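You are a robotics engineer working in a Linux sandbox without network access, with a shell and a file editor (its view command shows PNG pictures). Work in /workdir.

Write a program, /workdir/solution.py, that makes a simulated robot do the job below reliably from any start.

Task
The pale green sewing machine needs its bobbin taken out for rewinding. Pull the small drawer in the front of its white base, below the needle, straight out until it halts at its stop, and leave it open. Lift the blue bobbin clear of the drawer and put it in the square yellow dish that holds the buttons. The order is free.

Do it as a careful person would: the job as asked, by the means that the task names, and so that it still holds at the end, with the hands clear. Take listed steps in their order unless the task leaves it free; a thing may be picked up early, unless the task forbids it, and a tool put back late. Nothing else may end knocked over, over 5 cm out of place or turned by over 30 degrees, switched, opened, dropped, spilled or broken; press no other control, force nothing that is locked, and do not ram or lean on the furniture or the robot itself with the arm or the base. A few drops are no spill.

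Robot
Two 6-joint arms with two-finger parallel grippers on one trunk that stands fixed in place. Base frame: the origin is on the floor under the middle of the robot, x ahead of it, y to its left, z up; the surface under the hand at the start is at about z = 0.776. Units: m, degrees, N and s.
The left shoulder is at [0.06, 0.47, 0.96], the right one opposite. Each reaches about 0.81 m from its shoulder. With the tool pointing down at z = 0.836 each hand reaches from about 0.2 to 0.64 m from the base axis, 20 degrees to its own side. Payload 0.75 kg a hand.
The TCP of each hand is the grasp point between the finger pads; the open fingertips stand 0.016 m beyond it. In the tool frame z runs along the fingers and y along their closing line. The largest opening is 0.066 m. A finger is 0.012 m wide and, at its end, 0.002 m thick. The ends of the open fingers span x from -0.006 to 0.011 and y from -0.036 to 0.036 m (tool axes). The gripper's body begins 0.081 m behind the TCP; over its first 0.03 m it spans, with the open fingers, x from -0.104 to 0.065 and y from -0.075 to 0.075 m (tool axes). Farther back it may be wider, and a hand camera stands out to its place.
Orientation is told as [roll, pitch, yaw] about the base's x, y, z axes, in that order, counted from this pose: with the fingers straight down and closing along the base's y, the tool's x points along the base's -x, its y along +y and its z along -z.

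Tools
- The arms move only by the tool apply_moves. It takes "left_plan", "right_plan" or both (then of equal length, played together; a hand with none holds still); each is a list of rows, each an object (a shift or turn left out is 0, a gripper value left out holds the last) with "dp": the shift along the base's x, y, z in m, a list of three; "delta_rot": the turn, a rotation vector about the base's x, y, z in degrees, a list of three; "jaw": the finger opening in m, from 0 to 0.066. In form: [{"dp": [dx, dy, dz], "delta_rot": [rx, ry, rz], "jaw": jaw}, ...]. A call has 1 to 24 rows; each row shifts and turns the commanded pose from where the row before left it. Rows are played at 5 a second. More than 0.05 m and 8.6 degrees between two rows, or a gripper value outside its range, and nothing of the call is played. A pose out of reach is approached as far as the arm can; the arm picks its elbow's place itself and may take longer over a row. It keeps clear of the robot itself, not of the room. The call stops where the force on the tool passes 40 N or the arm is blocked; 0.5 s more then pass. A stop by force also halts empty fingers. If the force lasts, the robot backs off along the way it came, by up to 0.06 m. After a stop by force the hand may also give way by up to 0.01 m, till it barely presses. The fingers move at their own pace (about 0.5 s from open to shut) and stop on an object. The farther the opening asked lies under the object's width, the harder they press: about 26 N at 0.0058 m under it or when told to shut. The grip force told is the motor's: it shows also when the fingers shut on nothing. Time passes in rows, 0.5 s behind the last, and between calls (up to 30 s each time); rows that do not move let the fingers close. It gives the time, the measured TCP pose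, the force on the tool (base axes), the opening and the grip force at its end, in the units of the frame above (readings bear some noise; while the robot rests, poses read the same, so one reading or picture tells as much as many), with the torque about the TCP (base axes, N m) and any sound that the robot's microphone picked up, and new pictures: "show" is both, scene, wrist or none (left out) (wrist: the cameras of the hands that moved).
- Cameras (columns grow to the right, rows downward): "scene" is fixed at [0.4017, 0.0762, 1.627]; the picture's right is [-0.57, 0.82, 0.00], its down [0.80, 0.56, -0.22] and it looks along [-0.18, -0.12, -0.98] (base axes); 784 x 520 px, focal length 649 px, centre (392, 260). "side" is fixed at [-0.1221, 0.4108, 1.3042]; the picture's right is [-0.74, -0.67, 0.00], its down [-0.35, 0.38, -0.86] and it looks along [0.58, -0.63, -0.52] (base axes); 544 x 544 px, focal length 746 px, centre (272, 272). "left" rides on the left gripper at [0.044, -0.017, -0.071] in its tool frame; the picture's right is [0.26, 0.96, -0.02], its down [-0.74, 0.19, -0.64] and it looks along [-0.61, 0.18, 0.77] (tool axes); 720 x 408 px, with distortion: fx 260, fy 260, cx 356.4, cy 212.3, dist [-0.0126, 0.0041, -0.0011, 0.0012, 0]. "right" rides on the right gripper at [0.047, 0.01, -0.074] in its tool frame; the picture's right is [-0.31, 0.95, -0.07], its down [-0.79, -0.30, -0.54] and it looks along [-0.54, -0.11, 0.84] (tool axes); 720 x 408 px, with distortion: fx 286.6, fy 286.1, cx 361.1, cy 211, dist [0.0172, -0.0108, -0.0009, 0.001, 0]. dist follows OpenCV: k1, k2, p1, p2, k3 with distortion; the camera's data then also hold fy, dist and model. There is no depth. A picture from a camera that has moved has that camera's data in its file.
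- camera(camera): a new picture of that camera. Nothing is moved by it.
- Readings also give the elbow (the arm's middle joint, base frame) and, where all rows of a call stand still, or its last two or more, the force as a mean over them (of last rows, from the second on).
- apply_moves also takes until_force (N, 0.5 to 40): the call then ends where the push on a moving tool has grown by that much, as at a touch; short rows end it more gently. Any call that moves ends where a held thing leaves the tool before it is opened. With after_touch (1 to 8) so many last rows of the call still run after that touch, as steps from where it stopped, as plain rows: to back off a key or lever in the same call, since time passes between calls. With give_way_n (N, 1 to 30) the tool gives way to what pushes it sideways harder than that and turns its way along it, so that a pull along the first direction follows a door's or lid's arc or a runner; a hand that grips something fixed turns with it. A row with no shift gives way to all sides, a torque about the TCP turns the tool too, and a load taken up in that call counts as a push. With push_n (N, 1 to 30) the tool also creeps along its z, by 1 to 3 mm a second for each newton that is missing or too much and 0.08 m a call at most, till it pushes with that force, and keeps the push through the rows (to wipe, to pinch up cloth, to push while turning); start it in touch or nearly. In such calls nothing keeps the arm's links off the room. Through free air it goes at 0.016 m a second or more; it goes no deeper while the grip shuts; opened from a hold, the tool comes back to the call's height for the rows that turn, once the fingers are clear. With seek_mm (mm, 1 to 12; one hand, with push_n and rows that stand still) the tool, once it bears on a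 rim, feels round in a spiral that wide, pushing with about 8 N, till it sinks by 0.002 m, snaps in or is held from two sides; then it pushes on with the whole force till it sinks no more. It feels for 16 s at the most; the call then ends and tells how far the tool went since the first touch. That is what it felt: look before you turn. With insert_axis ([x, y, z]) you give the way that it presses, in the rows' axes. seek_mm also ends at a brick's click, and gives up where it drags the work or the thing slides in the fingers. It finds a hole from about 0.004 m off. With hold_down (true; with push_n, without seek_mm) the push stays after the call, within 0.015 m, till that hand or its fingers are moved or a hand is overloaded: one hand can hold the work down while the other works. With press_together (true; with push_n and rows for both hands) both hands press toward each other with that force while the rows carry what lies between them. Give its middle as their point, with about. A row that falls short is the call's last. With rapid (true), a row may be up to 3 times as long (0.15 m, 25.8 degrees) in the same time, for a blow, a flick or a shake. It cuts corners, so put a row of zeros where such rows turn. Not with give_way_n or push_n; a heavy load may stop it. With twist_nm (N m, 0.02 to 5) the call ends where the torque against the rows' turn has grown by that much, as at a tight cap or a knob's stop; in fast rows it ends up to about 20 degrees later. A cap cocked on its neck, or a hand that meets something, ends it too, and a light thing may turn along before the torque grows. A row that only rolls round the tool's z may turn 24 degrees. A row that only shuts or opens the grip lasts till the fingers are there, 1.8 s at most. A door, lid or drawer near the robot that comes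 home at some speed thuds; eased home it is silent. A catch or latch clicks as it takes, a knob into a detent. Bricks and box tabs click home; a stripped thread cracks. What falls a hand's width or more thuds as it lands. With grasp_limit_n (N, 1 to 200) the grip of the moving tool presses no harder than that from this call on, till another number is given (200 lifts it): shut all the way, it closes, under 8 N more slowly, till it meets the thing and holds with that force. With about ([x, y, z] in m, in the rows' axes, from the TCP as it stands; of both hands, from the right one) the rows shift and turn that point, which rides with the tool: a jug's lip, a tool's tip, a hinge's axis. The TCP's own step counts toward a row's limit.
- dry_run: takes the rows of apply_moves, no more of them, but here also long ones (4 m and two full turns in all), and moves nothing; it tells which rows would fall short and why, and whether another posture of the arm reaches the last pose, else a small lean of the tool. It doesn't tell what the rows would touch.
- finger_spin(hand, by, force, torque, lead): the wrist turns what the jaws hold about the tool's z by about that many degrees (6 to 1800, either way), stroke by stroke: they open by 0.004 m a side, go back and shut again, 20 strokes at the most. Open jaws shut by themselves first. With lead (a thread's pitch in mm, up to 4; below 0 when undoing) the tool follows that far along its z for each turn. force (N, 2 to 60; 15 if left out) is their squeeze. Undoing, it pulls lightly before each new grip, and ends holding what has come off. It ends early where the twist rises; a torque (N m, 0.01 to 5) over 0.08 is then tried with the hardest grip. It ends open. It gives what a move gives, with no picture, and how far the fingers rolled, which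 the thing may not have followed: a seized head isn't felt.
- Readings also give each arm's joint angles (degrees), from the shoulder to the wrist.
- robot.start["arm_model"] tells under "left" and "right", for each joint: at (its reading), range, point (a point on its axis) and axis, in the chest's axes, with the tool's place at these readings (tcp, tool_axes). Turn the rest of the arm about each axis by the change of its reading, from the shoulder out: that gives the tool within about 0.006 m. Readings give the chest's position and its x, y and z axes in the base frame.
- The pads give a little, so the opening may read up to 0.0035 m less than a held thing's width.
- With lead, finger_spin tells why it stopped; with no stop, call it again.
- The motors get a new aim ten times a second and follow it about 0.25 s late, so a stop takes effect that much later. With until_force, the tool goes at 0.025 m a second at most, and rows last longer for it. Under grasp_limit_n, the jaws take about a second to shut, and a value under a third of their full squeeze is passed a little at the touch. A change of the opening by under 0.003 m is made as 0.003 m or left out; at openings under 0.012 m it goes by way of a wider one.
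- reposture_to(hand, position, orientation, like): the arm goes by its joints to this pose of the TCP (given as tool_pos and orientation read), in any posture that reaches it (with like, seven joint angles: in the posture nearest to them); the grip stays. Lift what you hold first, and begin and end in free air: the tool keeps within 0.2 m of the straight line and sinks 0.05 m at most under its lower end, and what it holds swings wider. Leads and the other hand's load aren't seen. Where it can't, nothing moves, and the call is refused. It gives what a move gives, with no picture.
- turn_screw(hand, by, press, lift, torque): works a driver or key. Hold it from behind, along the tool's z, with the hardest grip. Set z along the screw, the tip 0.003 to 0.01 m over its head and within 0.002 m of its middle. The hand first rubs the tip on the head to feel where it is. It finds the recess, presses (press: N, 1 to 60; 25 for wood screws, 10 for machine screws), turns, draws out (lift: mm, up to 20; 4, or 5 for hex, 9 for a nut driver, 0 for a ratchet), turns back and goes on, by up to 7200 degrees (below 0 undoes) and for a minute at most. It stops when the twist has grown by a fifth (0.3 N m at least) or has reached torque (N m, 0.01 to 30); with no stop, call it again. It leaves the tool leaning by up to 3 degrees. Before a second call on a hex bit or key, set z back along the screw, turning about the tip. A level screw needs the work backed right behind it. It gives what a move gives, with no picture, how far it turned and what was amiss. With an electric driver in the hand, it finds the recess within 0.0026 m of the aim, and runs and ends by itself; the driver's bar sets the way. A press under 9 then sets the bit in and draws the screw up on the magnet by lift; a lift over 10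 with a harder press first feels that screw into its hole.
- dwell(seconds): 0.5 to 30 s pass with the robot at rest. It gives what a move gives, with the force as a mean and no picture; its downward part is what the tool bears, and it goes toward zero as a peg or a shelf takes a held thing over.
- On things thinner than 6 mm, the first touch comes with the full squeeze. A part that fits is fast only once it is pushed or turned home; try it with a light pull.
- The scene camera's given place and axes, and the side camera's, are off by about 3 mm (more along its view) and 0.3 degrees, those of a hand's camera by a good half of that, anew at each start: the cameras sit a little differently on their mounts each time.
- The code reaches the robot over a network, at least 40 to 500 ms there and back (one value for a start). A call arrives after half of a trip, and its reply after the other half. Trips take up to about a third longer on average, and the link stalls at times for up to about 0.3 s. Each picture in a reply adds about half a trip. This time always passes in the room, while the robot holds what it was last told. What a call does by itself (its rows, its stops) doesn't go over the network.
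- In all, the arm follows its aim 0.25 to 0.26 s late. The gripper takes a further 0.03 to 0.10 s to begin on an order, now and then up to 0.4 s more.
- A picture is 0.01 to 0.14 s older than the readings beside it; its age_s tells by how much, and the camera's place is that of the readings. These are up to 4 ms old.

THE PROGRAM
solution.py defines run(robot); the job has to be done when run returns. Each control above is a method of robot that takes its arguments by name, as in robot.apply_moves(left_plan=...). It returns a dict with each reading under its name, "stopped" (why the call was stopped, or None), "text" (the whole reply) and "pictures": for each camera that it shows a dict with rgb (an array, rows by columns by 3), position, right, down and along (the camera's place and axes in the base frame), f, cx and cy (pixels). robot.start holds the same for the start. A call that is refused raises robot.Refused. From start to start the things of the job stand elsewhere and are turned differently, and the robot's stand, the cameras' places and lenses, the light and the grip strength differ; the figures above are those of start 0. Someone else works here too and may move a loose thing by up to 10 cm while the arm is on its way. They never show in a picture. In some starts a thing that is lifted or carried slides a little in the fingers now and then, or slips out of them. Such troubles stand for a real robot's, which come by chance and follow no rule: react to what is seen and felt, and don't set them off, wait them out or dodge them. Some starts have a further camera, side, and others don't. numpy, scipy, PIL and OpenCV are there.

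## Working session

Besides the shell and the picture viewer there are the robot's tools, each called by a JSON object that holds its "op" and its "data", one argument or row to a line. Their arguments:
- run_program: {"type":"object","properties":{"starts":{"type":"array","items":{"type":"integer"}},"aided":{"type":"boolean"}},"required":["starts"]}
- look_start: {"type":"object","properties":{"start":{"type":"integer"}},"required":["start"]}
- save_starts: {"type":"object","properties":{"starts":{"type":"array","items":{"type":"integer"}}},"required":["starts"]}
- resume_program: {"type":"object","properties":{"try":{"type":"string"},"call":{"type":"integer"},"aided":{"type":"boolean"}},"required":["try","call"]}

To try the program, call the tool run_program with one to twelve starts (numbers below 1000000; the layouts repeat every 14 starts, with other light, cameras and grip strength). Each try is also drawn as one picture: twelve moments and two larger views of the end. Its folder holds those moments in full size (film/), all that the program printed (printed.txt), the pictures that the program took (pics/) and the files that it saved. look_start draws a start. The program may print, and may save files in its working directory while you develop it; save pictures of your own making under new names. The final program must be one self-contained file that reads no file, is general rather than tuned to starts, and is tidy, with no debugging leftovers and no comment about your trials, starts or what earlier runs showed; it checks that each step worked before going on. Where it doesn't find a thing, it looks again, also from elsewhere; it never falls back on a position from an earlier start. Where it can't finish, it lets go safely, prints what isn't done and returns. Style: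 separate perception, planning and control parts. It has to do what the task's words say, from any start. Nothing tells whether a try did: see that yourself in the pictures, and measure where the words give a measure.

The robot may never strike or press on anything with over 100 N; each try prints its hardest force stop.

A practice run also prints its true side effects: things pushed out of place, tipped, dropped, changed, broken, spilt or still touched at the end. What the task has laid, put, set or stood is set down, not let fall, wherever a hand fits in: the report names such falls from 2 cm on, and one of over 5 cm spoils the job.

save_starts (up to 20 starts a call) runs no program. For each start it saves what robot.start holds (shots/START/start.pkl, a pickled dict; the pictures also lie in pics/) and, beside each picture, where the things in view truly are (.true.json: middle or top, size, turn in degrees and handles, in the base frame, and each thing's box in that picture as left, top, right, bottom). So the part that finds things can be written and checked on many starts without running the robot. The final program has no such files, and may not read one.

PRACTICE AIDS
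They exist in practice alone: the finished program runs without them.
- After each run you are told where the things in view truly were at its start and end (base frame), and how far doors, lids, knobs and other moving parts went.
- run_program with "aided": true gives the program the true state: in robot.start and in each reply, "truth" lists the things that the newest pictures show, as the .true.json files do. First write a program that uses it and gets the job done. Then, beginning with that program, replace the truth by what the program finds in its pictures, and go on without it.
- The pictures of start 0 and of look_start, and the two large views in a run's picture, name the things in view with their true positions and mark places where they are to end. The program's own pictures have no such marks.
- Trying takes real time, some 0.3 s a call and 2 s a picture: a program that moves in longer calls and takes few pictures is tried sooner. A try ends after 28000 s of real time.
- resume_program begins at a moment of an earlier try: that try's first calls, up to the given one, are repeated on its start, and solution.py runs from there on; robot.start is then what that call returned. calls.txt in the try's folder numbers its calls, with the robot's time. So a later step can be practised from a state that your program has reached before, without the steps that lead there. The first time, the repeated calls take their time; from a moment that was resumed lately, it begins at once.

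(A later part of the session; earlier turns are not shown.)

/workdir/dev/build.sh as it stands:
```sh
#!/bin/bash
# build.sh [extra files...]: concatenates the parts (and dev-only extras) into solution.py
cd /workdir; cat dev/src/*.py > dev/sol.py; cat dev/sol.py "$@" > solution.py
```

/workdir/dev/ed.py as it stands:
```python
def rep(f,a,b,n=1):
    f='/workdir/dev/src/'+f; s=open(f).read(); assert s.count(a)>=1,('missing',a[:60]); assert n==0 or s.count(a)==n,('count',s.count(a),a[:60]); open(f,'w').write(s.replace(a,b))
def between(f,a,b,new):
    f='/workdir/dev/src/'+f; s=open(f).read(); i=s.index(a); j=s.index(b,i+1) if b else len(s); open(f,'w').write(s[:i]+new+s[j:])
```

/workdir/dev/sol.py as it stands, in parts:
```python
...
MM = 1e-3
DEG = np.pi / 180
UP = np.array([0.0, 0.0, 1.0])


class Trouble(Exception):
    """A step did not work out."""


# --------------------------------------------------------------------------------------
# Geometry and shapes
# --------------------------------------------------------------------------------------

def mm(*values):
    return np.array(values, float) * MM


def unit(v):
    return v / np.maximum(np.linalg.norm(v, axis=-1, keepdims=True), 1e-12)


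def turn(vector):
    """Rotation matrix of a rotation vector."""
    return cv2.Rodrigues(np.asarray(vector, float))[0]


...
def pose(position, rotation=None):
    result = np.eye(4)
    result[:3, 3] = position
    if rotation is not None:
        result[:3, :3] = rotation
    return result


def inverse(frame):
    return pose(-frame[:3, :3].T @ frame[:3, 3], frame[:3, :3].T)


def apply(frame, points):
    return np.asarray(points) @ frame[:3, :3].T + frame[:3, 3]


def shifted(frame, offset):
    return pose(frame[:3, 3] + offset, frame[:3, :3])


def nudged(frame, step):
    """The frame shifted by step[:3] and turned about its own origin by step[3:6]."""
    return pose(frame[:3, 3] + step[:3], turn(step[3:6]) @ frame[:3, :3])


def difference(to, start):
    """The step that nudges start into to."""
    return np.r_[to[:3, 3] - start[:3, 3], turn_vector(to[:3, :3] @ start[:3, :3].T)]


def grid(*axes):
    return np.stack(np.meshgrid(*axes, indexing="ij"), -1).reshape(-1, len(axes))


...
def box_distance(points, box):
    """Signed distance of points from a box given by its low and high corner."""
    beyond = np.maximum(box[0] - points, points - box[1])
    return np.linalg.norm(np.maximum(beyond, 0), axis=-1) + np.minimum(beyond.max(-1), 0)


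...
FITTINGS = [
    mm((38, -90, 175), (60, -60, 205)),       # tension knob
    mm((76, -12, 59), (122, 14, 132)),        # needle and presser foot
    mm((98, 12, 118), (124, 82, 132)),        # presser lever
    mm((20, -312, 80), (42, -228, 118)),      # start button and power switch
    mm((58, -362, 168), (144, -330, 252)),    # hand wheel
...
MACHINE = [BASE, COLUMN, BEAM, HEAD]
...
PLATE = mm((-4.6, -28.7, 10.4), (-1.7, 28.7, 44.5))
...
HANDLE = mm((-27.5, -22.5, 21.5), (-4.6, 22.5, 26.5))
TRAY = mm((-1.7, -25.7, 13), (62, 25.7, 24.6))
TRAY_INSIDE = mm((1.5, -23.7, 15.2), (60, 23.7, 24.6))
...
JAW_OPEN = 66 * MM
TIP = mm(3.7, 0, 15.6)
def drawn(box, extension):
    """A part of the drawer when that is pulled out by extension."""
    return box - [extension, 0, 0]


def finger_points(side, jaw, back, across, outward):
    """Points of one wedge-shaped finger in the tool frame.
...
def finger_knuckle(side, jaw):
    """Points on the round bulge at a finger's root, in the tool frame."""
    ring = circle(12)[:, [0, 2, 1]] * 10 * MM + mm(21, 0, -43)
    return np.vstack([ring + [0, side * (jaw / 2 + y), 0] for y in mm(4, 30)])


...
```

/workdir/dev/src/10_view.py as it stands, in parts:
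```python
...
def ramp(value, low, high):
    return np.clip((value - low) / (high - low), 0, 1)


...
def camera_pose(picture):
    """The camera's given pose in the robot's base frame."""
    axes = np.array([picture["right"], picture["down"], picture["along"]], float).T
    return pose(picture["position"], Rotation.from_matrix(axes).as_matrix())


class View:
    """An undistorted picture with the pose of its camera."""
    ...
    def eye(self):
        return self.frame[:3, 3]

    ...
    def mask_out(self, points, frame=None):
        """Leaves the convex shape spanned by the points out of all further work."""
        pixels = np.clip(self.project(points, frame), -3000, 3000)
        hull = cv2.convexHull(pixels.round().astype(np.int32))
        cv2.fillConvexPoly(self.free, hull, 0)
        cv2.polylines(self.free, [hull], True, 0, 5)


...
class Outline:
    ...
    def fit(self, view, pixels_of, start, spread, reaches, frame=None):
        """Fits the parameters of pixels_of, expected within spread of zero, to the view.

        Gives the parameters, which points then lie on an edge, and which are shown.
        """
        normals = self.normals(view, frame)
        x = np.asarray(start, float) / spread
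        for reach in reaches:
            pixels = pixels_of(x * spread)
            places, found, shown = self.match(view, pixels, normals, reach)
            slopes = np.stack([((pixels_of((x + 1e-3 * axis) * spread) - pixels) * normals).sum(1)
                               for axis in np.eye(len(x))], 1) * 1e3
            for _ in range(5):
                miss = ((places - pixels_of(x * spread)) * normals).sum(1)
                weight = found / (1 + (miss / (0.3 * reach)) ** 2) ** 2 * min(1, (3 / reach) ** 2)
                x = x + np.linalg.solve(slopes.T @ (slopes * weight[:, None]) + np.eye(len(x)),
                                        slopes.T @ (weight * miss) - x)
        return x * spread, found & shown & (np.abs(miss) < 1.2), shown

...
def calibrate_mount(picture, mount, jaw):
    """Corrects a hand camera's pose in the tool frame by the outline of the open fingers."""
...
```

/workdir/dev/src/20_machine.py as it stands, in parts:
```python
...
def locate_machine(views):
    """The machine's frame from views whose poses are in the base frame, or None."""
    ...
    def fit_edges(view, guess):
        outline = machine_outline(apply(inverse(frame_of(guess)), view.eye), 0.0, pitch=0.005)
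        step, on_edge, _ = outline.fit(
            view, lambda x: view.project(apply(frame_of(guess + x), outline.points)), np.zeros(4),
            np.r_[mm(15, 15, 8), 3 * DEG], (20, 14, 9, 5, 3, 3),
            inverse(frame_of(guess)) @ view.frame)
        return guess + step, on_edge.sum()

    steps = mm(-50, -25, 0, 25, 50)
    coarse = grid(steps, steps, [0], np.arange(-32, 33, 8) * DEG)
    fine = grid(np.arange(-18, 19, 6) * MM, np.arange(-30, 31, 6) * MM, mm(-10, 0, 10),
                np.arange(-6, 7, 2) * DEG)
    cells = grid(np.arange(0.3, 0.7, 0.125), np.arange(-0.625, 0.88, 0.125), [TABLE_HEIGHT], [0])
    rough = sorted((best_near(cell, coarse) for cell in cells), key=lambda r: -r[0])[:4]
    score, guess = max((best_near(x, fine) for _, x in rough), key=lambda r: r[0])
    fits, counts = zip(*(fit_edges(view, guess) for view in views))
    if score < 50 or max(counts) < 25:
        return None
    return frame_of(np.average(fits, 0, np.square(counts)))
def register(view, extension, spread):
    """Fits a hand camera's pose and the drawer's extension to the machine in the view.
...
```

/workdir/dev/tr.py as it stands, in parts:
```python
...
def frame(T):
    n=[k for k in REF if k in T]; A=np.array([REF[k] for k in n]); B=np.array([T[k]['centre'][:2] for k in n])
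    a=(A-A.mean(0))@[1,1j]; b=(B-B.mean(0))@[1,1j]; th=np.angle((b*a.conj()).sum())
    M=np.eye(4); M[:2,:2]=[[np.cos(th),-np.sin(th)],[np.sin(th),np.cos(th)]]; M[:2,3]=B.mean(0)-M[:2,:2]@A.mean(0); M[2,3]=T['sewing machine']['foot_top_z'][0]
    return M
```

View /workdir/dev/a.png

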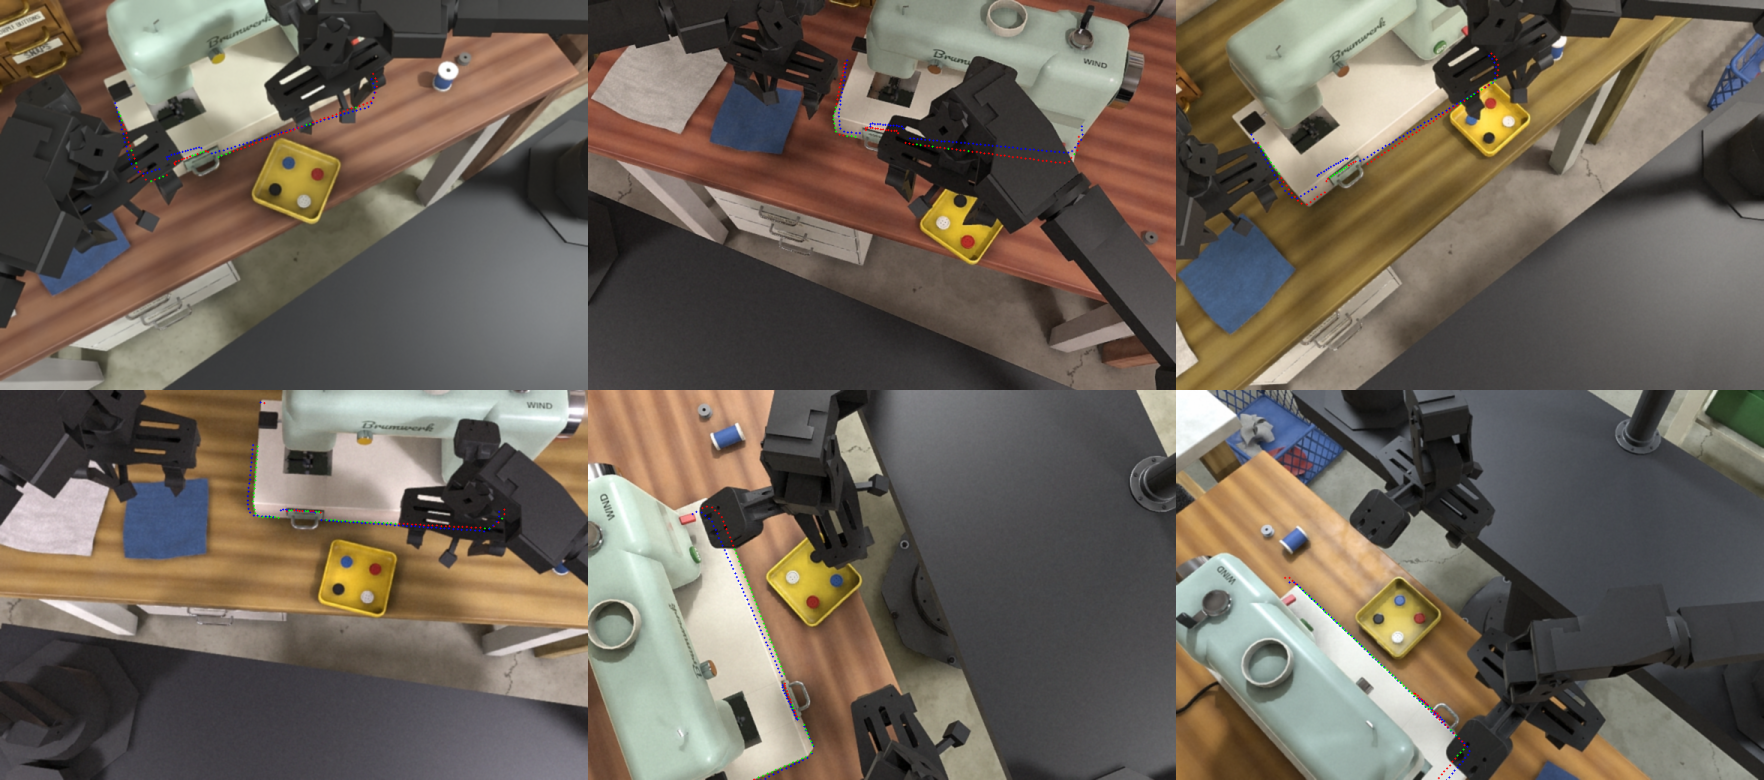

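```bash
cd /workdir; python3 - <<'E'
import sys; sys.path.insert(0,'/workdir/dev')
from ed import *
rep('10_view.py','min(1, (3 / reach) ** 2)','min(1, 3 / reach)')
rep('20_machine.py','''np.arange(-30, 31, 6) * MM, mm(-10, 0, 10),''','''np.arange(-30, 31, 6) * MM, [0],''')
rep('20_machine.py','''np.r_[mm(15, 15, 8), 3 * DEG], (20, 14, 9, 5, 3, 3),''','''np.r_[mm(20, 20, 6), 4 * DEG], (24, 18, 13, 9, 6, 4, 3, 3),''')
E
cat >> dev/src/00_head.py <<'E'


HAND_BLOCKS = [
    mm((-26, -66, -84), (28, 66, -50)),       # finger carriages
    mm((-36, -75, -111), (36, 75, -78)),      # rail
    mm((-114, -27, -150), (-20, 27, -81)),    # bracket on the far side
    mm((-38, -38, -225), (38, 38, -105)),     # wrist
]
E
cat > dev/src/50_kin.py <<'E'


# --------------------------------------------------------------------------------------
# Planning
# --------------------------------------------------------------------------------------

class Kinematics:
    """One arm in the base frame: waist, shoulder, elbow and a wrist of three crossing axes."""

    JOINTS = [0, 1, 3, 4, 5, 6]

    def __init__(self, start, hand):
        model = start["arm_model"][hand]
        chest = pose(start["chest position"], np.array(start["chest axes"], float).T)
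        self.home = np.radians(model["at"])[self.JOINTS]
        self.limits = np.radians(model["range"])[self.JOINTS]
        self.pivots = apply(chest, np.array(model["point"])[self.JOINTS])
        self.axes = unit(np.array(model["axis"])[self.JOINTS] @ chest[:3, :3].T)
        axes = Rotation.from_matrix(np.array(model["tool_axes"]).T).as_matrix()
        self.tool = chest @ pose(model["tcp"], axes)
        self.shoulder, elbow, self.wrist = self.pivots[[1, 2, 4]]
        self.upper, self.lower = (np.linalg.norm(elbow - end) for end in (self.shoulder, self.wrist))
        self.wrist_in_tool = apply(inverse(self.tool), self.wrist)

    def links(self, joints):
        """How each link has moved from its home pose."""
        moves = [np.eye(4)]
        for axis, pivot, angle in zip(self.axes, self.pivots, joints - self.home):
            rotation = turn(axis * angle)
            moves.append(moves[-1] @ pose(pivot - rotation @ pivot, rotation))
        return moves[1:]

    def forward(self, joints):
        return self.links(joints)[-1] @ self.tool

    def _triangle(self, wrist):
        """Heading, rise of the upper arm, angle inside the elbow, and share of the full reach."""
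        arm = wrist - self.shoulder
        stretch = np.linalg.norm(arm, axis=-1) / (self.upper + self.lower)
        length = np.clip(stretch, 0.1, 0.9999) * (self.upper + self.lower)
        rise = np.arctan2(arm[..., 2], np.hypot(arm[..., 0], arm[..., 1])) + np.arccos(
            (self.upper ** 2 + length ** 2 - self.lower ** 2) / (2 * self.upper * length))
        bend = np.arccos((self.upper ** 2 + self.lower ** 2 - length ** 2)
                         / (2 * self.upper * self.lower))
        return np.stack([np.arctan2(arm[..., 1], arm[..., 0]), rise, bend], -1), stretch

    def solve(self, tools):
        """Joint angles for an array of tool poses, and the share of the full reach they take."""
        rotations = tools[:, :3, :3]
        angles, stretch = self._triangle(tools[:, :3, 3] + rotations @ self.wrist_in_tool)
        raising = np.cross(self.wrist - self.shoulder, UP)
        signs = np.sign([self.axes[0] @ UP, self.axes[1] @ raising, self.axes[2] @ raising])
        change = (angles - self._triangle(self.wrist)[0]) * signs
        waist, shoulder, elbow = (Rotation.from_rotvec(change[:, i:i + 1] * self.axes[i])
                                  for i in range(3))
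        roll, bend, spin = self.axes[3:]
        bent = turn(bend * self.home[4])
        basis = np.array([roll, bend, np.cross(roll, bend)])
        rest = (waist * shoulder * elbow).inv().as_matrix() @ rotations @ self.tool[:3, :3].T @ bent
        wrist = Rotation.from_matrix(basis @ rest @ basis.T).as_euler("XYX")
        wrist = wrist * [1, 1, np.sign(spin @ bent @ roll)] + self.home[3:] * [1, 0, 1]
        return np.c_[self.home[:3] + change, (wrist + np.pi) % (2 * np.pi) - np.pi], stretch

    def within_limits(self, joints, margin):
        return ((joints > self.limits[:, 0] + margin) & (joints < self.limits[:, 1] - margin)).all(-1)


def attitudes(headings, pitches, rolls):
    """Tool rotations for all combinations of the angles, given in degrees, and the angles.

    At zero the fingers point down and close along y. A positive pitch swings them about
    their closing line, away from the camera; a roll tips the closing line itself.
    """
    angles = grid(headings, pitches, rolls).astype(float)
    rotations = Rotation.from_euler("ZXY", angles[:, [0, 2, 1]] * [1, 1, -1], degrees=True)
    return rotations.as_matrix() @ POINTING_DOWN, angles


def placed(rotations, tool_point, place):
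    """Tool poses with these rotations that bring a point of the tool to a place."""
    tools = np.tile(np.eye(4), (len(rotations), 1, 1))
    tools[:, :3, :3] = rotations
    tools[:, :3, 3] = place - rotations @ tool_point
    return tools


def raised(tools, height):
    return pose(UP * height) @ tools


def finger_cloud(jaw):
    rim = np.array([(0, 0), (1, 0), (0, 0.5), (1, 0.5), (0, 1), (0.33, 1), (0.67, 1), (1, 1)])
    back = np.r_[np.arange(0, 15, 1.5), np.arange(15, 50, 2.5), 55, 62][:, None] * MM
    return np.vstack([points.reshape(-1, 3) for side in (-1, 1) for points in
                      (finger_points(side, jaw, back, *rim.T), finger_knuckle(side, jaw))])


def body_cloud(mount):
    blocks = HAND_BLOCKS + [mount[:3, 3] + mm((-8, -12, -22), (22, 12, 8))]
    clouds = [grid(*(np.linspace(low, high, int((high - low) / 0.026) + 2) for low, high in block.T))
              for block in blocks]
    return np.vstack([cloud[box_distance(cloud, block) > -1e-6]
                      for cloud, block in zip(clouds, blocks)])


def gap_to(boxes, tools, cloud):
    """For each tool pose, the least distance from the cloud of tool points to the boxes."""
    points = cloud @ tools[:, :3, :3].transpose(0, 2, 1) + tools[:, None, :3, 3]
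    points = points.astype(np.float32)
    gap = np.full(len(tools), 0.05)
    low, high = points.min(1), points.max(1)
    for box in boxes:
        near = np.maximum(box[0] - high, low - box[1]).max(1) < gap
        if near.any():
            gap[near] = np.minimum(gap[near], box_distance(points[near], np.float32(box)).min(1))
    return gap


def drawer_boxes(extension):
    """The drawer's plate, handle and four walls."""
    boxes = [PLATE, HANDLE]
    for axis, end in itertools.product((0, 1), repeat=2):
        wall = TRAY.copy()
        wall[1 - end, axis] = TRAY_INSIDE[end, axis]
        boxes.append(wall)
    return [drawn(box, extension) for box in boxes]
E
cat > dev/src/70_arm.py <<'E'


# --------------------------------------------------------------------------------------
# Control
# --------------------------------------------------------------------------------------

class Arm:
    """Drives one arm by its motor readings, making up for the friction in its joints."""

    ROW_TURN = 6 * DEG

    def __init__(self, robot, hand):
        self.robot, self.hand = robot, hand
        self.kinematics = Kinematics(robot.start, hand)
        # How far each joint's command must lead it to turn it down (row 0) or up (row 1).
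        self.lead = np.outer([-1, 1], [0.2, 0.9, 0.4, 0.25, 0.3, 0.2]) * DEG
        self.note(robot.start)
        self.command = self.tool

    def note(self, reply):
        angles = Rotation.from_euler("xyz", reply[self.hand + "_orientation"], degrees=True)
        self.tool = pose(reply[self.hand + "_tool_pos"], angles.as_matrix() @ POINTING_DOWN)
        self.joints = self.joints_for(self.tool)
        self.jaw = reply[self.hand + "_gripper_width"]
        self.squeeze = reply[self.hand + "_gripper_force"]
        self.elbow = np.array(reply[self.hand + "_elbow"])

    def joints_for(self, tool):
        return self.kinematics.solve(tool[None])[0][0]

    def send(self, commands, jaw=None, **options):
        """Plays commanded tool poses, one a row; gives the last reply."""
        for first in range(0, len(commands), 24):
            rows = []
            for command in commands[first:first + 24]:
                step = difference(command, self.command)
                rows.append({"dp": step[:3].tolist(), "delta_rot": np.degrees(step[3:]).tolist()})
                if jaw is not None:
                    rows[-1]["jaw"] = float(np.clip(jaw, 0, JAW_OPEN))
                self.command = command
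            reply = self.robot.apply_moves(**{self.hand + "_plan": rows}, **options)
            self.note(reply)
            if reply["stopped"]:
                self.command = self.tool
                raise Stopped(reply["stopped"])
        return reply

    def follow(self, path, jaw=None, free=True):
        """Goes along joint angles, one set a row. In free air it learns the joints' friction."""
        start = self.joints
        lead = self.joints_for(self.command) - start
        path = np.vstack([start, path])
        commands = []
        for row, joints in enumerate(path):
            ahead = path[min(row + 2, len(path) - 1)] - path[max(row - 1, 0)]
            wanted = np.where(ahead > 0, self.lead[1], self.lead[0])
            share = ramp(np.abs(ahead), 0.01 * DEG, 0.08 * DEG) * (0.8 if row == 0 else 1)
            lead = lead + share * (wanted - lead)
            commands.append(self.kinematics.forward(joints + lead))
        self.send(commands + commands[-1:], jaw)
        if free:
            lag = self.joints_for(self.command) - self.joints
            sliding = (np.abs(ahead) > 0.08 * DEG) & ((self.joints - start) * np.sign(ahead) > 0.2 * DEG)
            stuck = (path[-1] - self.joints) * np.sign(ahead) > 0.08 * DEG
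            for joint in np.flatnonzero(sliding | stuck):
                side = int(ahead[joint] > 0)
                self.lead[side, joint] += 0.6 * np.clip(lag[joint] - self.lead[side, joint], -DEG, DEG)

    def slacken(self):
        """Stops pushing: brings each joint's command to the middle of its friction."""
        self.send([self.kinematics.forward(self.joints + self.lead.mean(0))])

    def set_jaw(self, jaw, **options):
        self.send([self.command] * 3, jaw, **options)
E
python3 - <<'E'
import sys; sys.path.insert(0,'/workdir/dev')
from ed import *
rep('00_head.py','''    """A step did not work out."""
''','''    """A step did not work out."""


class Stopped(Trouble):
    """The robot broke off a move."""
''')
rep('00_head.py','''UP = np.array([0.0, 0.0, 1.0])
''','''UP = np.array([0.0, 0.0, 1.0])
POINTING_DOWN = np.diag([-1.0, 1.0, -1.0])
''')
E
cat > dev/job_data.py <<'E'


import pickle
def run(robot):
    np.set_printoptions(suppress=True,precision=1,linewidth=200)
    S=robot.start; LOG=[]; MOV=[]
    try: work(robot,S,LOG,MOV)
    finally: pickle.dump((LOG,MOV,{k:v for k,v in S.items() if k!='pictures'}),open('data.pkl','wb'))
def work(robot,S,LOG,MOV):
    M=locate_machine([View(S['pictures'][c],camera_pose(S['pictures'][c])) for c in('scene','side')])
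    arms={h:Arm(robot,h) for h in('left','right')}
    h='left' if M[1,3]>0.07 else 'right'; A=arms[h]; B=arms['right' if h=='left' else 'left']
    mount,_=calibrate_mount(S['pictures'][h],inverse(A.tool)@camera_pose(S['pictures'][h]),A.jaw)
    W=pose(A.kinematics.wrist_in_tool); st={'c':np.zeros(6),'e':0.}
    def raw(A,T,step=0.02,jaw=None,free=True):
        q1=A.joints_for(T); n=int(max(np.linalg.norm(T[:3,3]-A.tool[:3,3])/step,np.abs(q1-A.joints).max()/(4*DEG)))+1
        t=np.linspace(0,1,n+1)[1:]; Ts=np.array([pose(A.tool[:3,3]*(1-k)+T[:3,3]*k,A.kinematics.forward(A.joints*(1-k)+q1*k)[:3,:3]) for k in t])
        Q,s=A.kinematics.solve(Ts); q0=A.joints; A.follow(Q,jaw,free)
        MOV.append(dict(hand=A.hand,q0=q0,goal=Q[-1],q=A.joints,cmd=A.joints_for(A.command),free=free,step=step))
        return difference(A.tool,T)[:3]/MM
    def toread(T):
        X=M@T@W; return pose(X[:3,3]-st['c'][:3],turn(-st['c'][3:])@X[:3,:3])@inverse(W)
    def go(T,**k):
        e=raw(A,toread(T),**k); print('  go',T[:3,3]/MM,'err',e)
    def look(tag,spread):
        p=robot.camera(camera=h); tr=p.get('truth'); p=p['pictures'][h]
        T=inverse(M)@nudged(A.tool@W,st['c'])@inverse(W); v=View(p,T@mount)
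        for side in(-1,1):
            v.mask_out(finger_points(side,A.jaw,*grid(mm(0,62),[0,1],[0,1]).T),mount); v.mask_out(np.vstack([finger_knuckle(side,A.jaw),finger_points(side,A.jaw,*grid(mm(62,72),[0,1],[0,1]).T)]),mount)
        e=register(v,st['e'],spread)
        LOG.append(dict(tag=tag,pic=p,exp=T@mount,frame=v.frame,free=v.free>0.99,e=e,e0=st['e'],mount=mount,read=A.tool,q=A.joints,M=M,hand=h,truth=tr,jaw=A.jaw,spread=spread))
        if e is not None: st['c']=difference(M@v.frame@inverse(mount)@W,A.tool@W); st['e']=e
        print(tag,'q %.2f'%v.quality,e and round(e*1000,1),'jump',difference(v.frame@inverse(mount),T)/([MM]*3+[DEG]*3))
        return e
    raw(B,pose([0.3,0.47 if B.hand=='left' else -0.47,1.06],POINTING_DOWN))
    def at(hd,pi,ro,p): return placed(attitudes([hd],[pi],[ro])[0],TIP,mm(*p))[0]
    def ok(T):
        q,s=A.kinematics.solve(toread(T)[None]); return s[0]<0.97 and A.kinematics.within_limits(q,10*DEG)[0]
    pi,ro=next((pi,ro) for pi,ro in [(30,0),(40,0),(45,0),(45,5),(45,10),(50,10)] if ok(at(0,pi,ro,(-10,0,18))))
    go(at(0,pi,ro,(-70,0,150))); go(at(0,pi,ro,(-70,0,80)))
    if look('far',(15*MM,4*DEG,1*MM)) is None: return
    go(at(0,pi,ro,(-25,0,40))); look('hover',(4*MM,1.5*DEG,1*MM))
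    G=at(0,pi,ro,(-11,0,18)); go(G,step=0.006,jaw=0.064); go(G); look('in',(4*MM,1.5*DEG,1*MM)); go(G)
    A.set_jaw(0); print('jaw',A.jaw,A.squeeze); T0=A.tool; pull=-M[:3,0]
    r0=A.robot.apply_moves
    for d in (20,40,52):
        e=raw(A,shifted(T0,pull*d*MM),step=0.005,free=False); print('pull',d,e,A.jaw)
    for k in range(3):
        r=A.send([shifted(A.command,pull*3*MM)]*2); print('moved %.1f'%((A.tool-T0)[:3,3]@pull*1000),r[h+'_ft_force'],A.jaw)
    st['e']=0.055; look('held',(4*MM,1.5*DEG,4*MM))
    A.slacken(); A.set_jaw(JAW_OPEN)
    go(at(0,pi,ro,(-85,0,70))); look('open',(4*MM,1.5*DEG,2*MM))
    boxes=MACHINE+FITTINGS+drawer_boxes(.055)
    for hd in (0,45,90,-45,-90):
        R,ang=attitudes([hd],range(-30,41,5),range(-25,26,5)); Ts=placed(R,TIP,mm(-45,0,75))
        good=[ok(T) and ok(shifted(T,mm(18,0,-35))) for T in Ts]&(gap_to(boxes,pose(mm(18,0,-35))@Ts,body_cloud(mount))>0.012)&(gap_to(boxes,pose(mm(18,0,0))@Ts,body_cloud(mount))>0.012)&(gap_to(boxes,pose(mm(18,0,-35))@Ts,finger_cloud(.026))>0.004)
        if not good.any(): continue
        i=np.where(good,np.abs(ang[:,1])+2*np.abs(ang[:,2]),1e9).argmin(); T=Ts[i]; print(ang[i])
        go(shifted(T,mm(-50,0,15)),jaw=JAW_OPEN); go(T); look('top%d'%hd,(6*MM,2.5*DEG,1*MM))
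        go(shifted(T,mm(18,0,0)),jaw=0.026); go(shifted(T,mm(18,0,-35)),step=0.006); look('low%d'%hd,(3*MM,1*DEG,0.5*MM))
        go(shifted(T,mm(18,0,0))); go(shifted(T,mm(-50,0,15)))
E
dev/build.sh dev/job_data.py; python3 - <<'E'
import sys; sys.path.insert(0,'/workdir/dev')
from sol import *; from tr import start
rng=np.random.default_rng(0)
for h in('left','right'):
    K=Kinematics(start(3),h); Q=K.home+rng.uniform(-.5,.5,(50,6)); q,s=K.solve(np.array([K.forward(x) for x in Q])); print(np.degrees(np.abs(q-Q).max(0)).round(3),K.upper,K.lower,K.wrist_in_tool)
print(attitudes([0],[30],[10])[0][0].round(2))
E
```

```text
[0.016 0.006 0.008 0.008 0.006 0.016] 0.3058394676950637 0.2999182221873155 [-4.11425334e-05 -4.10360927e-05 -1.99805522e-01]
[6.000e-03 2.988e+00 6.034e+00 5.770e-01 2.978e+00 1.046e+00] 0.30590851573632266 0.3000080332257788 [-1.44077203e-04  2.96696566e-06 -1.99727387e-01]
[[-0.87  0.    0.5 ]
 [ 0.09  0.98  0.15]
 [-0.49  0.17 -0.85]]
```

```bash
cd /workdir
df -h /workdir | tail -1
```

```text
/dev/vda        252G  1.9G   80G   3% /
```

{"op": "run_program", "data": {
  "starts": [0,1,3],
  "aided": true
}}

```text
start 0: the program ran to its end; ended at 108 s after 63 calls; force stops 0; side effects: under bobbin was dragged, not carried; picture: runs/006_start0/film.png
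truly, at the start (base frame, m): sewing machine bobbin drawer middle [0.47, 0.084, 0.795], slid to 0.0 (shut 0.0, open 0.055); fitted bobbin middle [0.478, 0.096, 0.796], turned 30.0 degrees; button saucer top [0.369, -0.096, 0.779], turned 180.0 degrees; sewing machine start button middle [0.489, -0.16, 0.876], slid to -0.0 (shut 0.0, open 0.003); sewing machine power switch middle [0.482, -0.215, 0.872], turned to -0.0 degrees (shut 0.0, open 36.0); sewing machine bobbin winder middle [0.559, -0.175, 1.053], slid to 0.0 (shut 0.0, open 0.02); sewing button middle [0.344, -0.119, 0.782], turned 180.0 degrees; button saucer middle [0.369, -0.096, 0.786], turned 180.0 degrees; sewing button middle [0.344, -0.069, 0.782], turned 180.0 degrees; sewing button middle [0.394, -0.122, 0.782], turned 180.0 degrees; sewing machine middle [0.547, -0.04, 0.918], turned -90.0 degrees; sewing button middle [0.395, -0.072, 0.782], turned 180.0 degrees; sewing machine needle bar middle [0.541, 0.084, 0.893], slid to -0.0 (shut 0.0, open 0.012); sewing machine hand wheel middle [0.553, -0.259, 0.986], turned to 0.0 degrees (shut 0.0, open 360.0); sewing machine presser foot middle [0.562, 0.127, 0.892], slid to 0.0 (shut 0.0, open 0.012); denim patch middle [0.436, 0.322, 0.777], its own corners [[0.515, 0.258, 0.778], [0.498, 0.395, 0.777], [0.361, 0.383, 0.777], [0.378, 0.247, 0.778]], 100% lying open
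truly, at the end (base frame, m): sewing machine bobbin drawer middle [0.415, 0.084, 0.795], slid to 0.055 (shut 0.0, open 0.055); fitted bobbin middle [0.423, 0.096, 0.796], turned 30.0 degrees; button saucer top [0.369, -0.096, 0.779], turned 180.0 degrees; sewing button middle [0.344, -0.069, 0.782], turned 180.0 degrees; sewing machine needle bar middle [0.541, 0.084, 0.893], slid to -0.0 (shut 0.0, open 0.012); sewing button middle [0.395, -0.072, 0.782], turned 180.0 degrees; button saucer middle [0.369, -0.096, 0.786], turned 180.0 degrees; sewing machine presser foot middle [0.562, 0.127, 0.892], slid to 0.0 (shut 0.0, open 0.012); sewing button middle [0.344, -0.119, 0.782], turned 180.0 degrees; sewing button middle [0.394, -0.122, 0.782], turned 180.0 degrees; sewing machine middle [0.547, -0.04, 0.918], turned -90.0 degrees; denim patch middle [0.436, 0.322, 0.777], its own corners [[0.515, 0.258, 0.778], [0.498, 0.395, 0.777], [0.361, 0.383, 0.777], [0.378, 0.247, 0.778]], 100% lying open; sewing machine start button middle [0.489, -0.16, 0.876], slid to -0.0 (shut 0.0, open 0.003); empty bobbin middle [0.413, -0.411, 0.781], turned 90.0 degrees; thread spool middle [0.393, -0.351, 0.791], turned 90.0 degrees; sewing machine power switch middle [0.482, -0.215, 0.872], turned to -0.0 degrees (shut 0.0, open 36.0)
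truly, parts that move: sewing machine bobbin drawer slides from 0 (shut) to 55 (open) mm: 0 at the start, 0 to 55 on the way, 55 at the end; sewing machine start button slides from 0 (shut) to 3 (open) mm: -0 at the start, -0 to -0 on the way, -0 at the end; sewing machine power switch turns from 0 (shut) to 36 (open) degrees: -0 at the start, -0 to -0 on the way, -0 at the end; sewing machine bobbin winder slides from 0 (shut) to 20 (open) mm: 0 at the start, 0 to 0 on the way, 0 at the end; sewing machine needle bar slides from 0 (shut) to 12 (open) mm: -0 at the start, -0 to -0 on the way, -0 at the end; sewing machine hand wheel turns from 0 (shut) to 360 (open) degrees: 0 at the start, 0 to 0 on the way, 0 at the end; sewing machine presser foot slides from 0 (shut) to 12 (open) mm: 0 at the start, 0 to 0 on the way, 0 at the end
   0.   33.4] err [-0.7  0.8 -1.8]
in q 0.67 0.3 jump [-0.7  0.2 -0.1 -0.1  0.1 -0.2]
  go [-15.6   0.   33.4] err [-0.2 -0.5 -0.4]
jaw 0.0447 25.9
pull 20 [-1.   0.2 -0.2] 0.0447
pull 40 [-1.4  0.6 -0.4] 0.0447
pull 52 [-1.6  0.7 -0.2] 0.0447
moved 54.8 [11.4, -13.8, -7.9] 0.0447
moved 55.0 [16.9, -18.6, -9.9] 0.0447
moved 55.2 [23.3, -25.4, -13.5] 0.0447
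held q 0.84 55.1 jump [ 0.3  0.2 -0.  -0.2  0.2 -0.1]
  go [-89.6   0.   85.4] err [ 0.1 -2.  -0.7]
open q 0.79 55.0 jump [ 0.5 -0.2 -0.3  0.1 -0.4  0.2]
[ 0. 25.  0.]
  go [-98.2   0.  105.7] err [-0.3 -1.8  0.5]
  go [-48.2   0.   90.7] err [ 0.4  0.7 -0.8]
top0 q 0.88 54.5 jump [ 0.6  1.8  0.3  0.4 -0.2  0.2]
  go [-30.2   0.   90.7] err [ 0.1  0.1 -1.3]
  go [-30.2   0.   55.7] err [-4.2  1.6 -2.8]
low0 q 0.91 54.6 jump [-0.4 -0.8 -0.3  0.1  0.2 -0. ]
  go [-30.2   0.   90.7] err [-0.6 -0.4 -3.1]
  go [-98.2   0.  105.7] err [-0.3 -3.2  3.5]
[45.  5. -5.]
  go [-94.3   2.6 105.8] err [-0.3 -0.7  0.1]
  go [-44.3   2.6  90.8] err [-0.9  1.  -1.6]
top45 q 1.00 54.3 jump [ 0.   3.5  0.1  0.5 -0.3  0.3]
  go [-26.3   2.6  90.8] err [-0.3 -0.7 -0.6]
  go [-26.3   2.6  55.8] err [-0.7  3.5 -0.7]
low45 q 0.93 54.5 jump [-0.   0.4 -0.2  0.1 -0.1 -0.2]
  go [-26.3   2.6  90.8] err [-2.1 -2.1 -4.8]
  go [-94.3   2.6 105.8] err [ 1.1 -1.1  2.7]
[90.  0. -5.]
  go [-96.4   3.7 105.5] err [-0.1  0.7 -1.3]
  go [-46.4   3.7  90.5] err [ 0.8 -0.9 -1.4]
top90 q 0.60 54.8 jump [ 0.1 -0.3  0.6  0.2  0.1  0.2]
  go [-28.4   3.7  90.5] err [ 2.  -0.1 -1.8]
  go [-28.4   3.7  55.5] err [-2.5 -1.5  4.6]
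low90 q 0.16 None jump [-0.  0. -0. -0.  0. -0.]
  go [-28.4   3.7  90.5] err [-1.5  1.6 -4.3]
  go [-96.4   3.7 105.5] err [1.5 0.1 2.4]
[-45.  25.   0.]
  go [-97.3   2.3 105.7] err [0.1 1.1 6. ]
  go [-47.3   2.3  90.7] err [0.2 0.6 4.2]
top-45 q 0.99 54.7 jump [-2.3 -2.5 -0.4 -0.1  0.5 -0.1]
  go [-29.3   2.3  90.7] err [-1.2 -1.2  0.4]
  go [-29.3   2.3  55.7] err [-0.3  2.3  0.2]
low-45 q 0.74 55.2 jump [-0.7 -0.4  0.2  0.  -0.2 -0. ]
  go [-29.3   2.3  90.7] err [ 0.9 -1.6  2.7]
  go [-97.3   2.3 105.7] err [-0.3 -3.7  6. ]
[-90.   0.   5.]
  go [-96.4  -3.7 105.5] err [ 0.1  0.6 -1.7]
  go [-46.4  -3.7  90.5] err [-6.1 -4.3 -1. ]
top-90 q 0.95 55.1 jump [ 1.6  2.6  0.4  0.2 -1.   0.2]
  go [-28.4  -3.7  90.5] err [ 1.6  1.6 -1.4]
  go [-28.4  -3.7  55.5] err [-2.  -2.1  2.8]
low-90 q 0.49 None jump [ 0. -0. -0. -0.  0.  0.]
  go [-28.4  -3.7  90.5] err [-2.1 -0.  -8.1]
  go [-96.4  -3.7 105.5] err [-0.   0.6 -0.6]

start 1: the program ran to its end; ended at 98 s after 64 calls; force stops 0; side effects: under bobbin was dragged, not carried; picture: runs/006_start1/film.png
truly, at the start (base frame, m): sewing machine bobbin drawer middle [0.49, -0.12, 0.807], slid to 0.0 (shut 0.0, open 0.055); button saucer top [0.354, -0.427, 0.791], turned 2.0 degrees; sewing machine power switch middle [0.467, -0.419, 0.884], turned to -0.0 degrees (shut 0.0, open 36.0); sewing machine hand wheel middle [0.532, -0.471, 0.997], turned to 0.0 degrees (shut 0.0, open 360.0); sewing machine start button middle [0.48, -0.366, 0.887], slid to -0.0 (shut 0.0, open 0.003); sewing machine bobbin winder middle [0.548, -0.389, 1.064], slid to 0.0 (shut 0.0, open 0.02); sewing button middle [0.328, -0.401, 0.793], turned 2.0 degrees; sewing button middle [0.328, -0.452, 0.793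], turned 2.0 degrees; button saucer middle [0.354, -0.427, 0.798], turned 2.0 degrees; sewing button middle [0.379, -0.402, 0.793], turned 2.0 degrees; sewing button middle [0.38, -0.453, 0.793], turned 2.0 degrees; denim patch middle [0.485, 0.119, 0.788], its own corners [[0.555, 0.047, 0.79], [0.555, 0.185, 0.789], [0.418, 0.189, 0.789], [0.418, 0.052, 0.79]], 100% lying open; sewing machine needle bar middle [0.561, -0.129, 0.904], slid to -0.0 (shut 0.0, open 0.012); thread spool middle [0.362, -0.543, 0.809], turned 83.0 degrees; sewing machine presser foot middle [0.586, -0.089, 0.904], slid to 0.0 (shut 0.0, open 0.012); sewing machine middle [0.552, -0.253, 0.929], turned -97.0 degrees
truly, at the end (base frame, m): sewing machine bobbin drawer middle [0.435, -0.114, 0.807], slid to 0.055 (shut 0.0, open 0.055); fitted bobbin middle [0.451, -0.126, 0.808], turned -50.0 degrees; button saucer top [0.354, -0.427, 0.791], turned 2.0 degrees; sewing machine needle bar middle [0.561, -0.129, 0.904], slid to -0.0 (shut 0.0, open 0.012); sewing machine presser foot middle [0.586, -0.089, 0.904], slid to 0.0 (shut 0.0, open 0.012); sewing machine middle [0.552, -0.253, 0.929], turned -97.0 degrees; denim patch middle [0.485, 0.119, 0.788], its own corners [[0.555, 0.047, 0.79], [0.555, 0.185, 0.789], [0.418, 0.189, 0.789], [0.418, 0.052, 0.79]], 100% lying open; sewing machine start button middle [0.48, -0.366, 0.887], slid to -0.0 (shut 0.0, open 0.003); sewing button middle [0.379, -0.402, 0.793], turned 2.0 degrees; sewing button middle [0.328, -0.401, 0.793], turned 2.0 degrees; sewing machine power switch middle [0.467, -0.419, 0.884], turned to -0.0 degrees (shut 0.0, open 36.0); button saucer middle [0.354, -0.427, 0.798], turned 2.0 degrees; sewing button middle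 [0.38, -0.453, 0.793], turned 2.0 degrees; sewing button middle [0.328, -0.452, 0.793], turned 2.0 degrees; sewing machine bobbin winder middle [0.548, -0.389, 1.064], slid to 0.0 (shut 0.0, open 0.02); handkerchief middle [0.54, 0.324, 0.788], its own corners [[0.618, 0.204, 0.789], [0.66, 0.397, 0.788], [0.466, 0.44, 0.789], [0.425, 0.247, 0.79]], 100% lying open
truly, parts that move: sewing machine bobbin drawer slides from 0 (shut) to 55 (open) mm: 0 at the start, 0 to 55 on the way, 55 at the end; sewing machine power switch turns from 0 (shut) to 36 (open) degrees: -0 at the start, -0 to -0 on the way, -0 at the end; sewing machine hand wheel turns from 0 (shut) to 360 (open) degrees: 0 at the start, 0 to 0 on the way, 0 at the end; sewing machine start button slides from 0 (shut) to 3 (open) mm: -0 at the start, -0 to -0 on the way, -0 at the end; sewing machine bobbin winder slides from 0 (shut) to 20 (open) mm: 0 at the start, 0 to 0 on the way, 0 at the end; sewing machine needle bar slides from 0 (shut) to 12 (open) mm: -0 at the start, -0 to -0 on the way, -0 at the end; sewing machine presser foot slides from 0 (shut) to 12 (open) mm: 0 at the start, 0 to 0 on the way, 0 at the end; odd socks drawer slides from 0 (shut) to 302 (open) mm: 0 at the start, 0 to 0 on the way, 0 at the end
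 [-15.6   0.   33.4] err [-0.4 -0.2 -1.4]
in q 0.80 1.2 jump [ 1.8 -1.4  0.3  0.9  0.5  1. ]
  go [-15.6   0.   33.4] err [-1.1  0.7  1.4]
jaw 0.0448 27.3
pull 20 [1.5 0.2 0. ] 0.0448
pull 40 [0.1 0.7 0.2] 0.0448
pull 52 [-1.2  1.1 -0.2] 0.0445
moved 55.4 [11.2, 15.4, -3.3] 0.0445
moved 55.7 [16.8, 21.8, -5.3] 0.0445
moved 55.8 [20.5, 26.0, -5.0] 0.0445
held q 0.64 55.8 jump [-1.1 -0.9 -0.7 -1.   1.1 -0.2]
  go [-89.6   0.   85.4] err [ -0.8  -7.4 -10.7]
open q 0.80 59.1 jump [-3.5  0.8 -2.2  0.3 -1.4  0.2]
[ 0. 25.  0.]
  go [-98.2   0.  105.7] err [ 0.9  1.2 -1.7]
  go [-48.2   0.   90.7] err [ 0.4 -0.1 -0.6]
top0 q 0.76 54.6 jump [4.3 2.7 2.2 0.3 1.5 0.2]
  go [-30.2   0.   90.7] err [-0.3  0.7 -0.2]
  go [-30.2   0.   55.7] err [-2.6 -3.  -1.6]
low0 q 0.81 54.7 jump [ 1.3 -1.7 -0.1 -0.1 -0.2 -0.5]
  go [-30.2   0.   90.7] err [ 1.4  0.9 -4.3]
  go [-98.2   0.  105.7] err [-0.3  0.9  1.3]
[45.  5. -5.]
  go [-94.3   2.6 105.8] err [-1.3  1.1 -0.3]
  go [-44.3   2.6  90.8] err [-2.  -1.5 -2.5]
top45 q 0.98 54.3 jump [-0.4  1.1  0.3  0.5 -0.2  0.7]
  go [-26.3   2.6  90.8] err [-2.2  1.  -1.5]
  go [-26.3   2.6  55.8] err [-2.5 -1.8 -4.9]
low45 q 0.96 54.3 jump [ 1.2 -0.4 -0.1  0.  -0.3 -0.4]
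  go [-26.3   2.6  90.8] err [ 0.4 -0.   3. ]
  go [-94.3   2.6 105.8] err [1.2 0.  1.8]
[90.  0. -5.]
  go [-96.4   3.7 105.5] err [-0.   1.8  1.4]
  go [-46.4   3.7  90.5] err [-0.   2.  -0.7]
top90 q 0.97 54.0 jump [-1.2  0.4  0.3  0.2  0.3  0.5]
  go [-28.4   3.7  90.5] err [ 2.7 -0.6  0.7]
  go [-28.4   3.7  55.5] err [ 1.8 -2.2 -1.2]
low90 q 0.78 54.3 jump [ 0.6 -0.6  0.3  0.3 -0.3 -0.2]
  go [-28.4   3.7  90.5] err [-0.3  0.7 -1.7]
  go [-96.4   3.7 105.5] err [0.8 0.2 1.2]
[-45.  25.   0.]
  go [-97.3   2.3 105.7] err [-0.7  3.3  3.6]
  go [-47.3   2.3  90.7] err [-2.8  2.6  1.5]
top-45 q 0.91 54.6 jump [ 1.2  0.9  0.4 -0.9  0.5  0.9]
  go [-29.3   2.3  90.7] err [-0.7  1.1  1. ]
  go [-29.3   2.3  55.7] err [-0.8 -4.  -3.7]
low-45 q 0.76 54.4 jump [ 0.4 -2.2  0.1  0.2 -0.1 -0.3]
  go [-29.3   2.3  90.7] err [-1.2  2.5 -0.1]
  go [-97.3   2.3 105.7] err [0.7 1.7 1.2]
[-90.   0.   5.]
  go [-96.4  -3.7 105.5] err [-1.1 -0.1  4.8]
  go [-46.4  -3.7  90.5] err [ 5.1 -1.   1.6]
top-90 q 0.57 54.2 jump [-3.1 -2.3 -4.1  2.8 -1.3 -0. ]
  go [-28.4  -3.7  90.5] err [-0.6 -2.2  0.7]
  go [-28.4  -3.7  55.5] err [-1.3 -0.9  0.8]
low-90 q 0.40 None jump [ 0.  0.  0. -0. -0. -0.]
  go [-28.4  -3.7  90.5] err [ 1.  -0.8  0.3]
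  go [-96.4  -3.7 105.5] err [ 0.4 -1.4  1.7]

start 3: the program crashed; ended at 29 s after 18 calls; force stops 0; side effects: sewer drawer is still touched; under bobbin was dragged, not carried; picture: runs/006_start3/film.png
truly, at the start (base frame, m): sewing machine bobbin drawer middle [0.549, 0.527, 0.807], slid to 0.0 (shut 0.0, open 0.055); fitted bobbin middle [0.568, 0.535, 0.808], turned 158.0 degrees; button saucer top [0.455, 0.433, 0.79], turned -2.0 degrees; sewing button middle [0.431, 0.46, 0.793], turned -2.0 degrees; sewing button middle [0.429, 0.41, 0.793], turned -2.0 degrees; thread spool middle [0.447, 0.097, 0.801], turned 166.0 degrees; button saucer middle [0.455, 0.433, 0.797], turned -2.0 degrees; empty bobbin middle [0.464, 0.036, 0.793], turned 87.0 degrees; sewing button middle [0.48, 0.456, 0.793], turned -2.0 degrees; sewing button middle [0.479, 0.406, 0.793], turned -2.0 degrees; sewing machine needle bar middle [0.62, 0.523, 0.904], slid to -0.0 (shut 0.0, open 0.012); sewing machine start button middle [0.554, 0.282, 0.887], slid to -0.0 (shut 0.0, open 0.003); sewing machine middle [0.619, 0.398, 0.929], turned -93.0 degrees; sewing machine presser foot middle [0.643, 0.564, 0.904], slid to 0.0 (shut 0.0, open 0.012); sewing machine power switch middle [0.544, 0.227, 0.884], turned to -0.0 degrees (shut 0.0, open 36.0); sewing machine hand wheel middle [0.612, 0.179, 0.997], turned to 0.0 degrees (shut 0.0, open 360.0)
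truly, at the end (base frame, m): sewing machine bobbin drawer middle [0.494, 0.53, 0.807], slid to 0.055 (shut 0.0, open 0.055); fitted bobbin middle [0.513, 0.538, 0.808], turned 158.0 degrees; button saucer top [0.455, 0.433, 0.79], turned -2.0 degrees; sewing button middle [0.431, 0.46, 0.793], turned -2.0 degrees; sewing button middle [0.48, 0.456, 0.793], turned -2.0 degrees; button saucer middle [0.455, 0.433, 0.797], turned -2.0 degrees; sewing button middle [0.429, 0.41, 0.793], turned -2.0 degrees; sewing button middle [0.479, 0.406, 0.793], turned -2.0 degrees; sewing machine needle bar middle [0.62, 0.523, 0.904], slid to -0.0 (shut 0.0, open 0.012); sewing machine presser foot middle [0.643, 0.564, 0.904], slid to 0.0 (shut 0.0, open 0.012); sewing machine middle [0.619, 0.398, 0.929], turned -93.0 degrees; denim patch middle [0.529, 0.766, 0.789], its own corners [[0.604, 0.698, 0.79], [0.595, 0.836, 0.789], [0.458, 0.831, 0.789], [0.467, 0.695, 0.79]], 100% lying open; distilled water jug middle [0.497, -0.394, 0.941], turned 107.0 degrees; sewing machine start button middle [0.554, 0.282, 0.887], slid to -0.0 (shut 0.0, open 0.003); sewing machine power switch middle [0.544, 0.227, 0.884], turned to -0.0 degrees (shut 0.0, open 36.0); towel warmer start button middle [0.463, -0.763, 0.947], slid to -0.0 (shut 0.0, open 0.003)
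truly, parts that move: sewing machine bobbin drawer slides from 0 (shut) to 55 (open) mm: 0 at the start, 0 to 55 on the way, 55 at the end; sewing machine needle bar slides from 0 (shut) to 12 (open) mm: -0 at the start, -0 to -0 on the way, -0 at the end; sewing machine start button slides from 0 (shut) to 3 (open) mm: -0 at the start, -0 to -0 on the way, -0 at the end; sewing machine presser foot slides from 0 (shut) to 12 (open) mm: 0 at the start, 0 to 0 on the way, 0 at the end; sewing machine power switch turns from 0 (shut) to 36 (open) degrees: -0 at the start, -0 to -0 on the way, -0 at the end; sewing machine hand wheel turns from 0 (shut) to 360 (open) degrees: 0 at the start, 0 to 0 on the way, 0 at the end; water distiller start button slides from 0 (shut) to 3 (open) mm: -0 at the start, -0 to -0 on the way, -0 at the end; sewing machine bobbin winder slides from 0 (shut) to 20 (open) mm: 0 at the start, 0 to 0 on the way, 0 at the end
  go [-74.6   0.  165.4] err [-2.3 -1.1 -6.4]
  go [-74.6   0.   95.4] err [-1.7 -0.6 -0.5]
far q 0.80 0.3 jump [ 2.6 -8.9 -4.5  3.2 -0.1 -3.2]
  go [-29.6   0.   55.4] err [-2.4  1.  -4.1]
hover q 0.78 0.4 jump [ 0.3 -1.1  0.1  0.   0.2 -0. ]
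  go [-15.6   0.   33.4] err [-1.7  0.9 -1.3]
  go [-15.6   0.   33.4] err [-0.1 -1.2 -0.7]
in q 0.57 1.5 jump [-1.2 -0.   0.1  0.  -0.  -0.9]
  go [-15.6   0.   33.4] err [1.6 0.6 0.3]
jaw 0.0569 33.2
pull 20 [ 0.9 -0.1  0.1] 0.0569
pull 40 [ 0.7 -0.5  0.3] 0.0569
pull 52 [-1.  -0.3  0.3] 0.0567
moved 54.6 [14.8, 1.3, -6.1] 0.0567
moved 54.9 [20.8, 0.9, -7.7] 0.0567
Traceback (most recent call last):
  File "solution.py", line 756, in run
    try: work(robot,S,LOG,MOV)
         ~~~~^^^^^^^^^^^^^^^^^
  File "solution.py", line 798, in work
    r=A.send([shifted(A.command,pull*3*MM)]*2); print('moved %.1f'%((A.tool-T0)[:3,3]@pull*1000),r[h+'_ft_force'],A.jaw)
  File "solution.py", line 720, in send
    raise Stopped(reply["stopped"])
<run_path>.Stopped: stopped in row 2 (left hand): the held thing left the tool; the commanded pose is now the measured one
```

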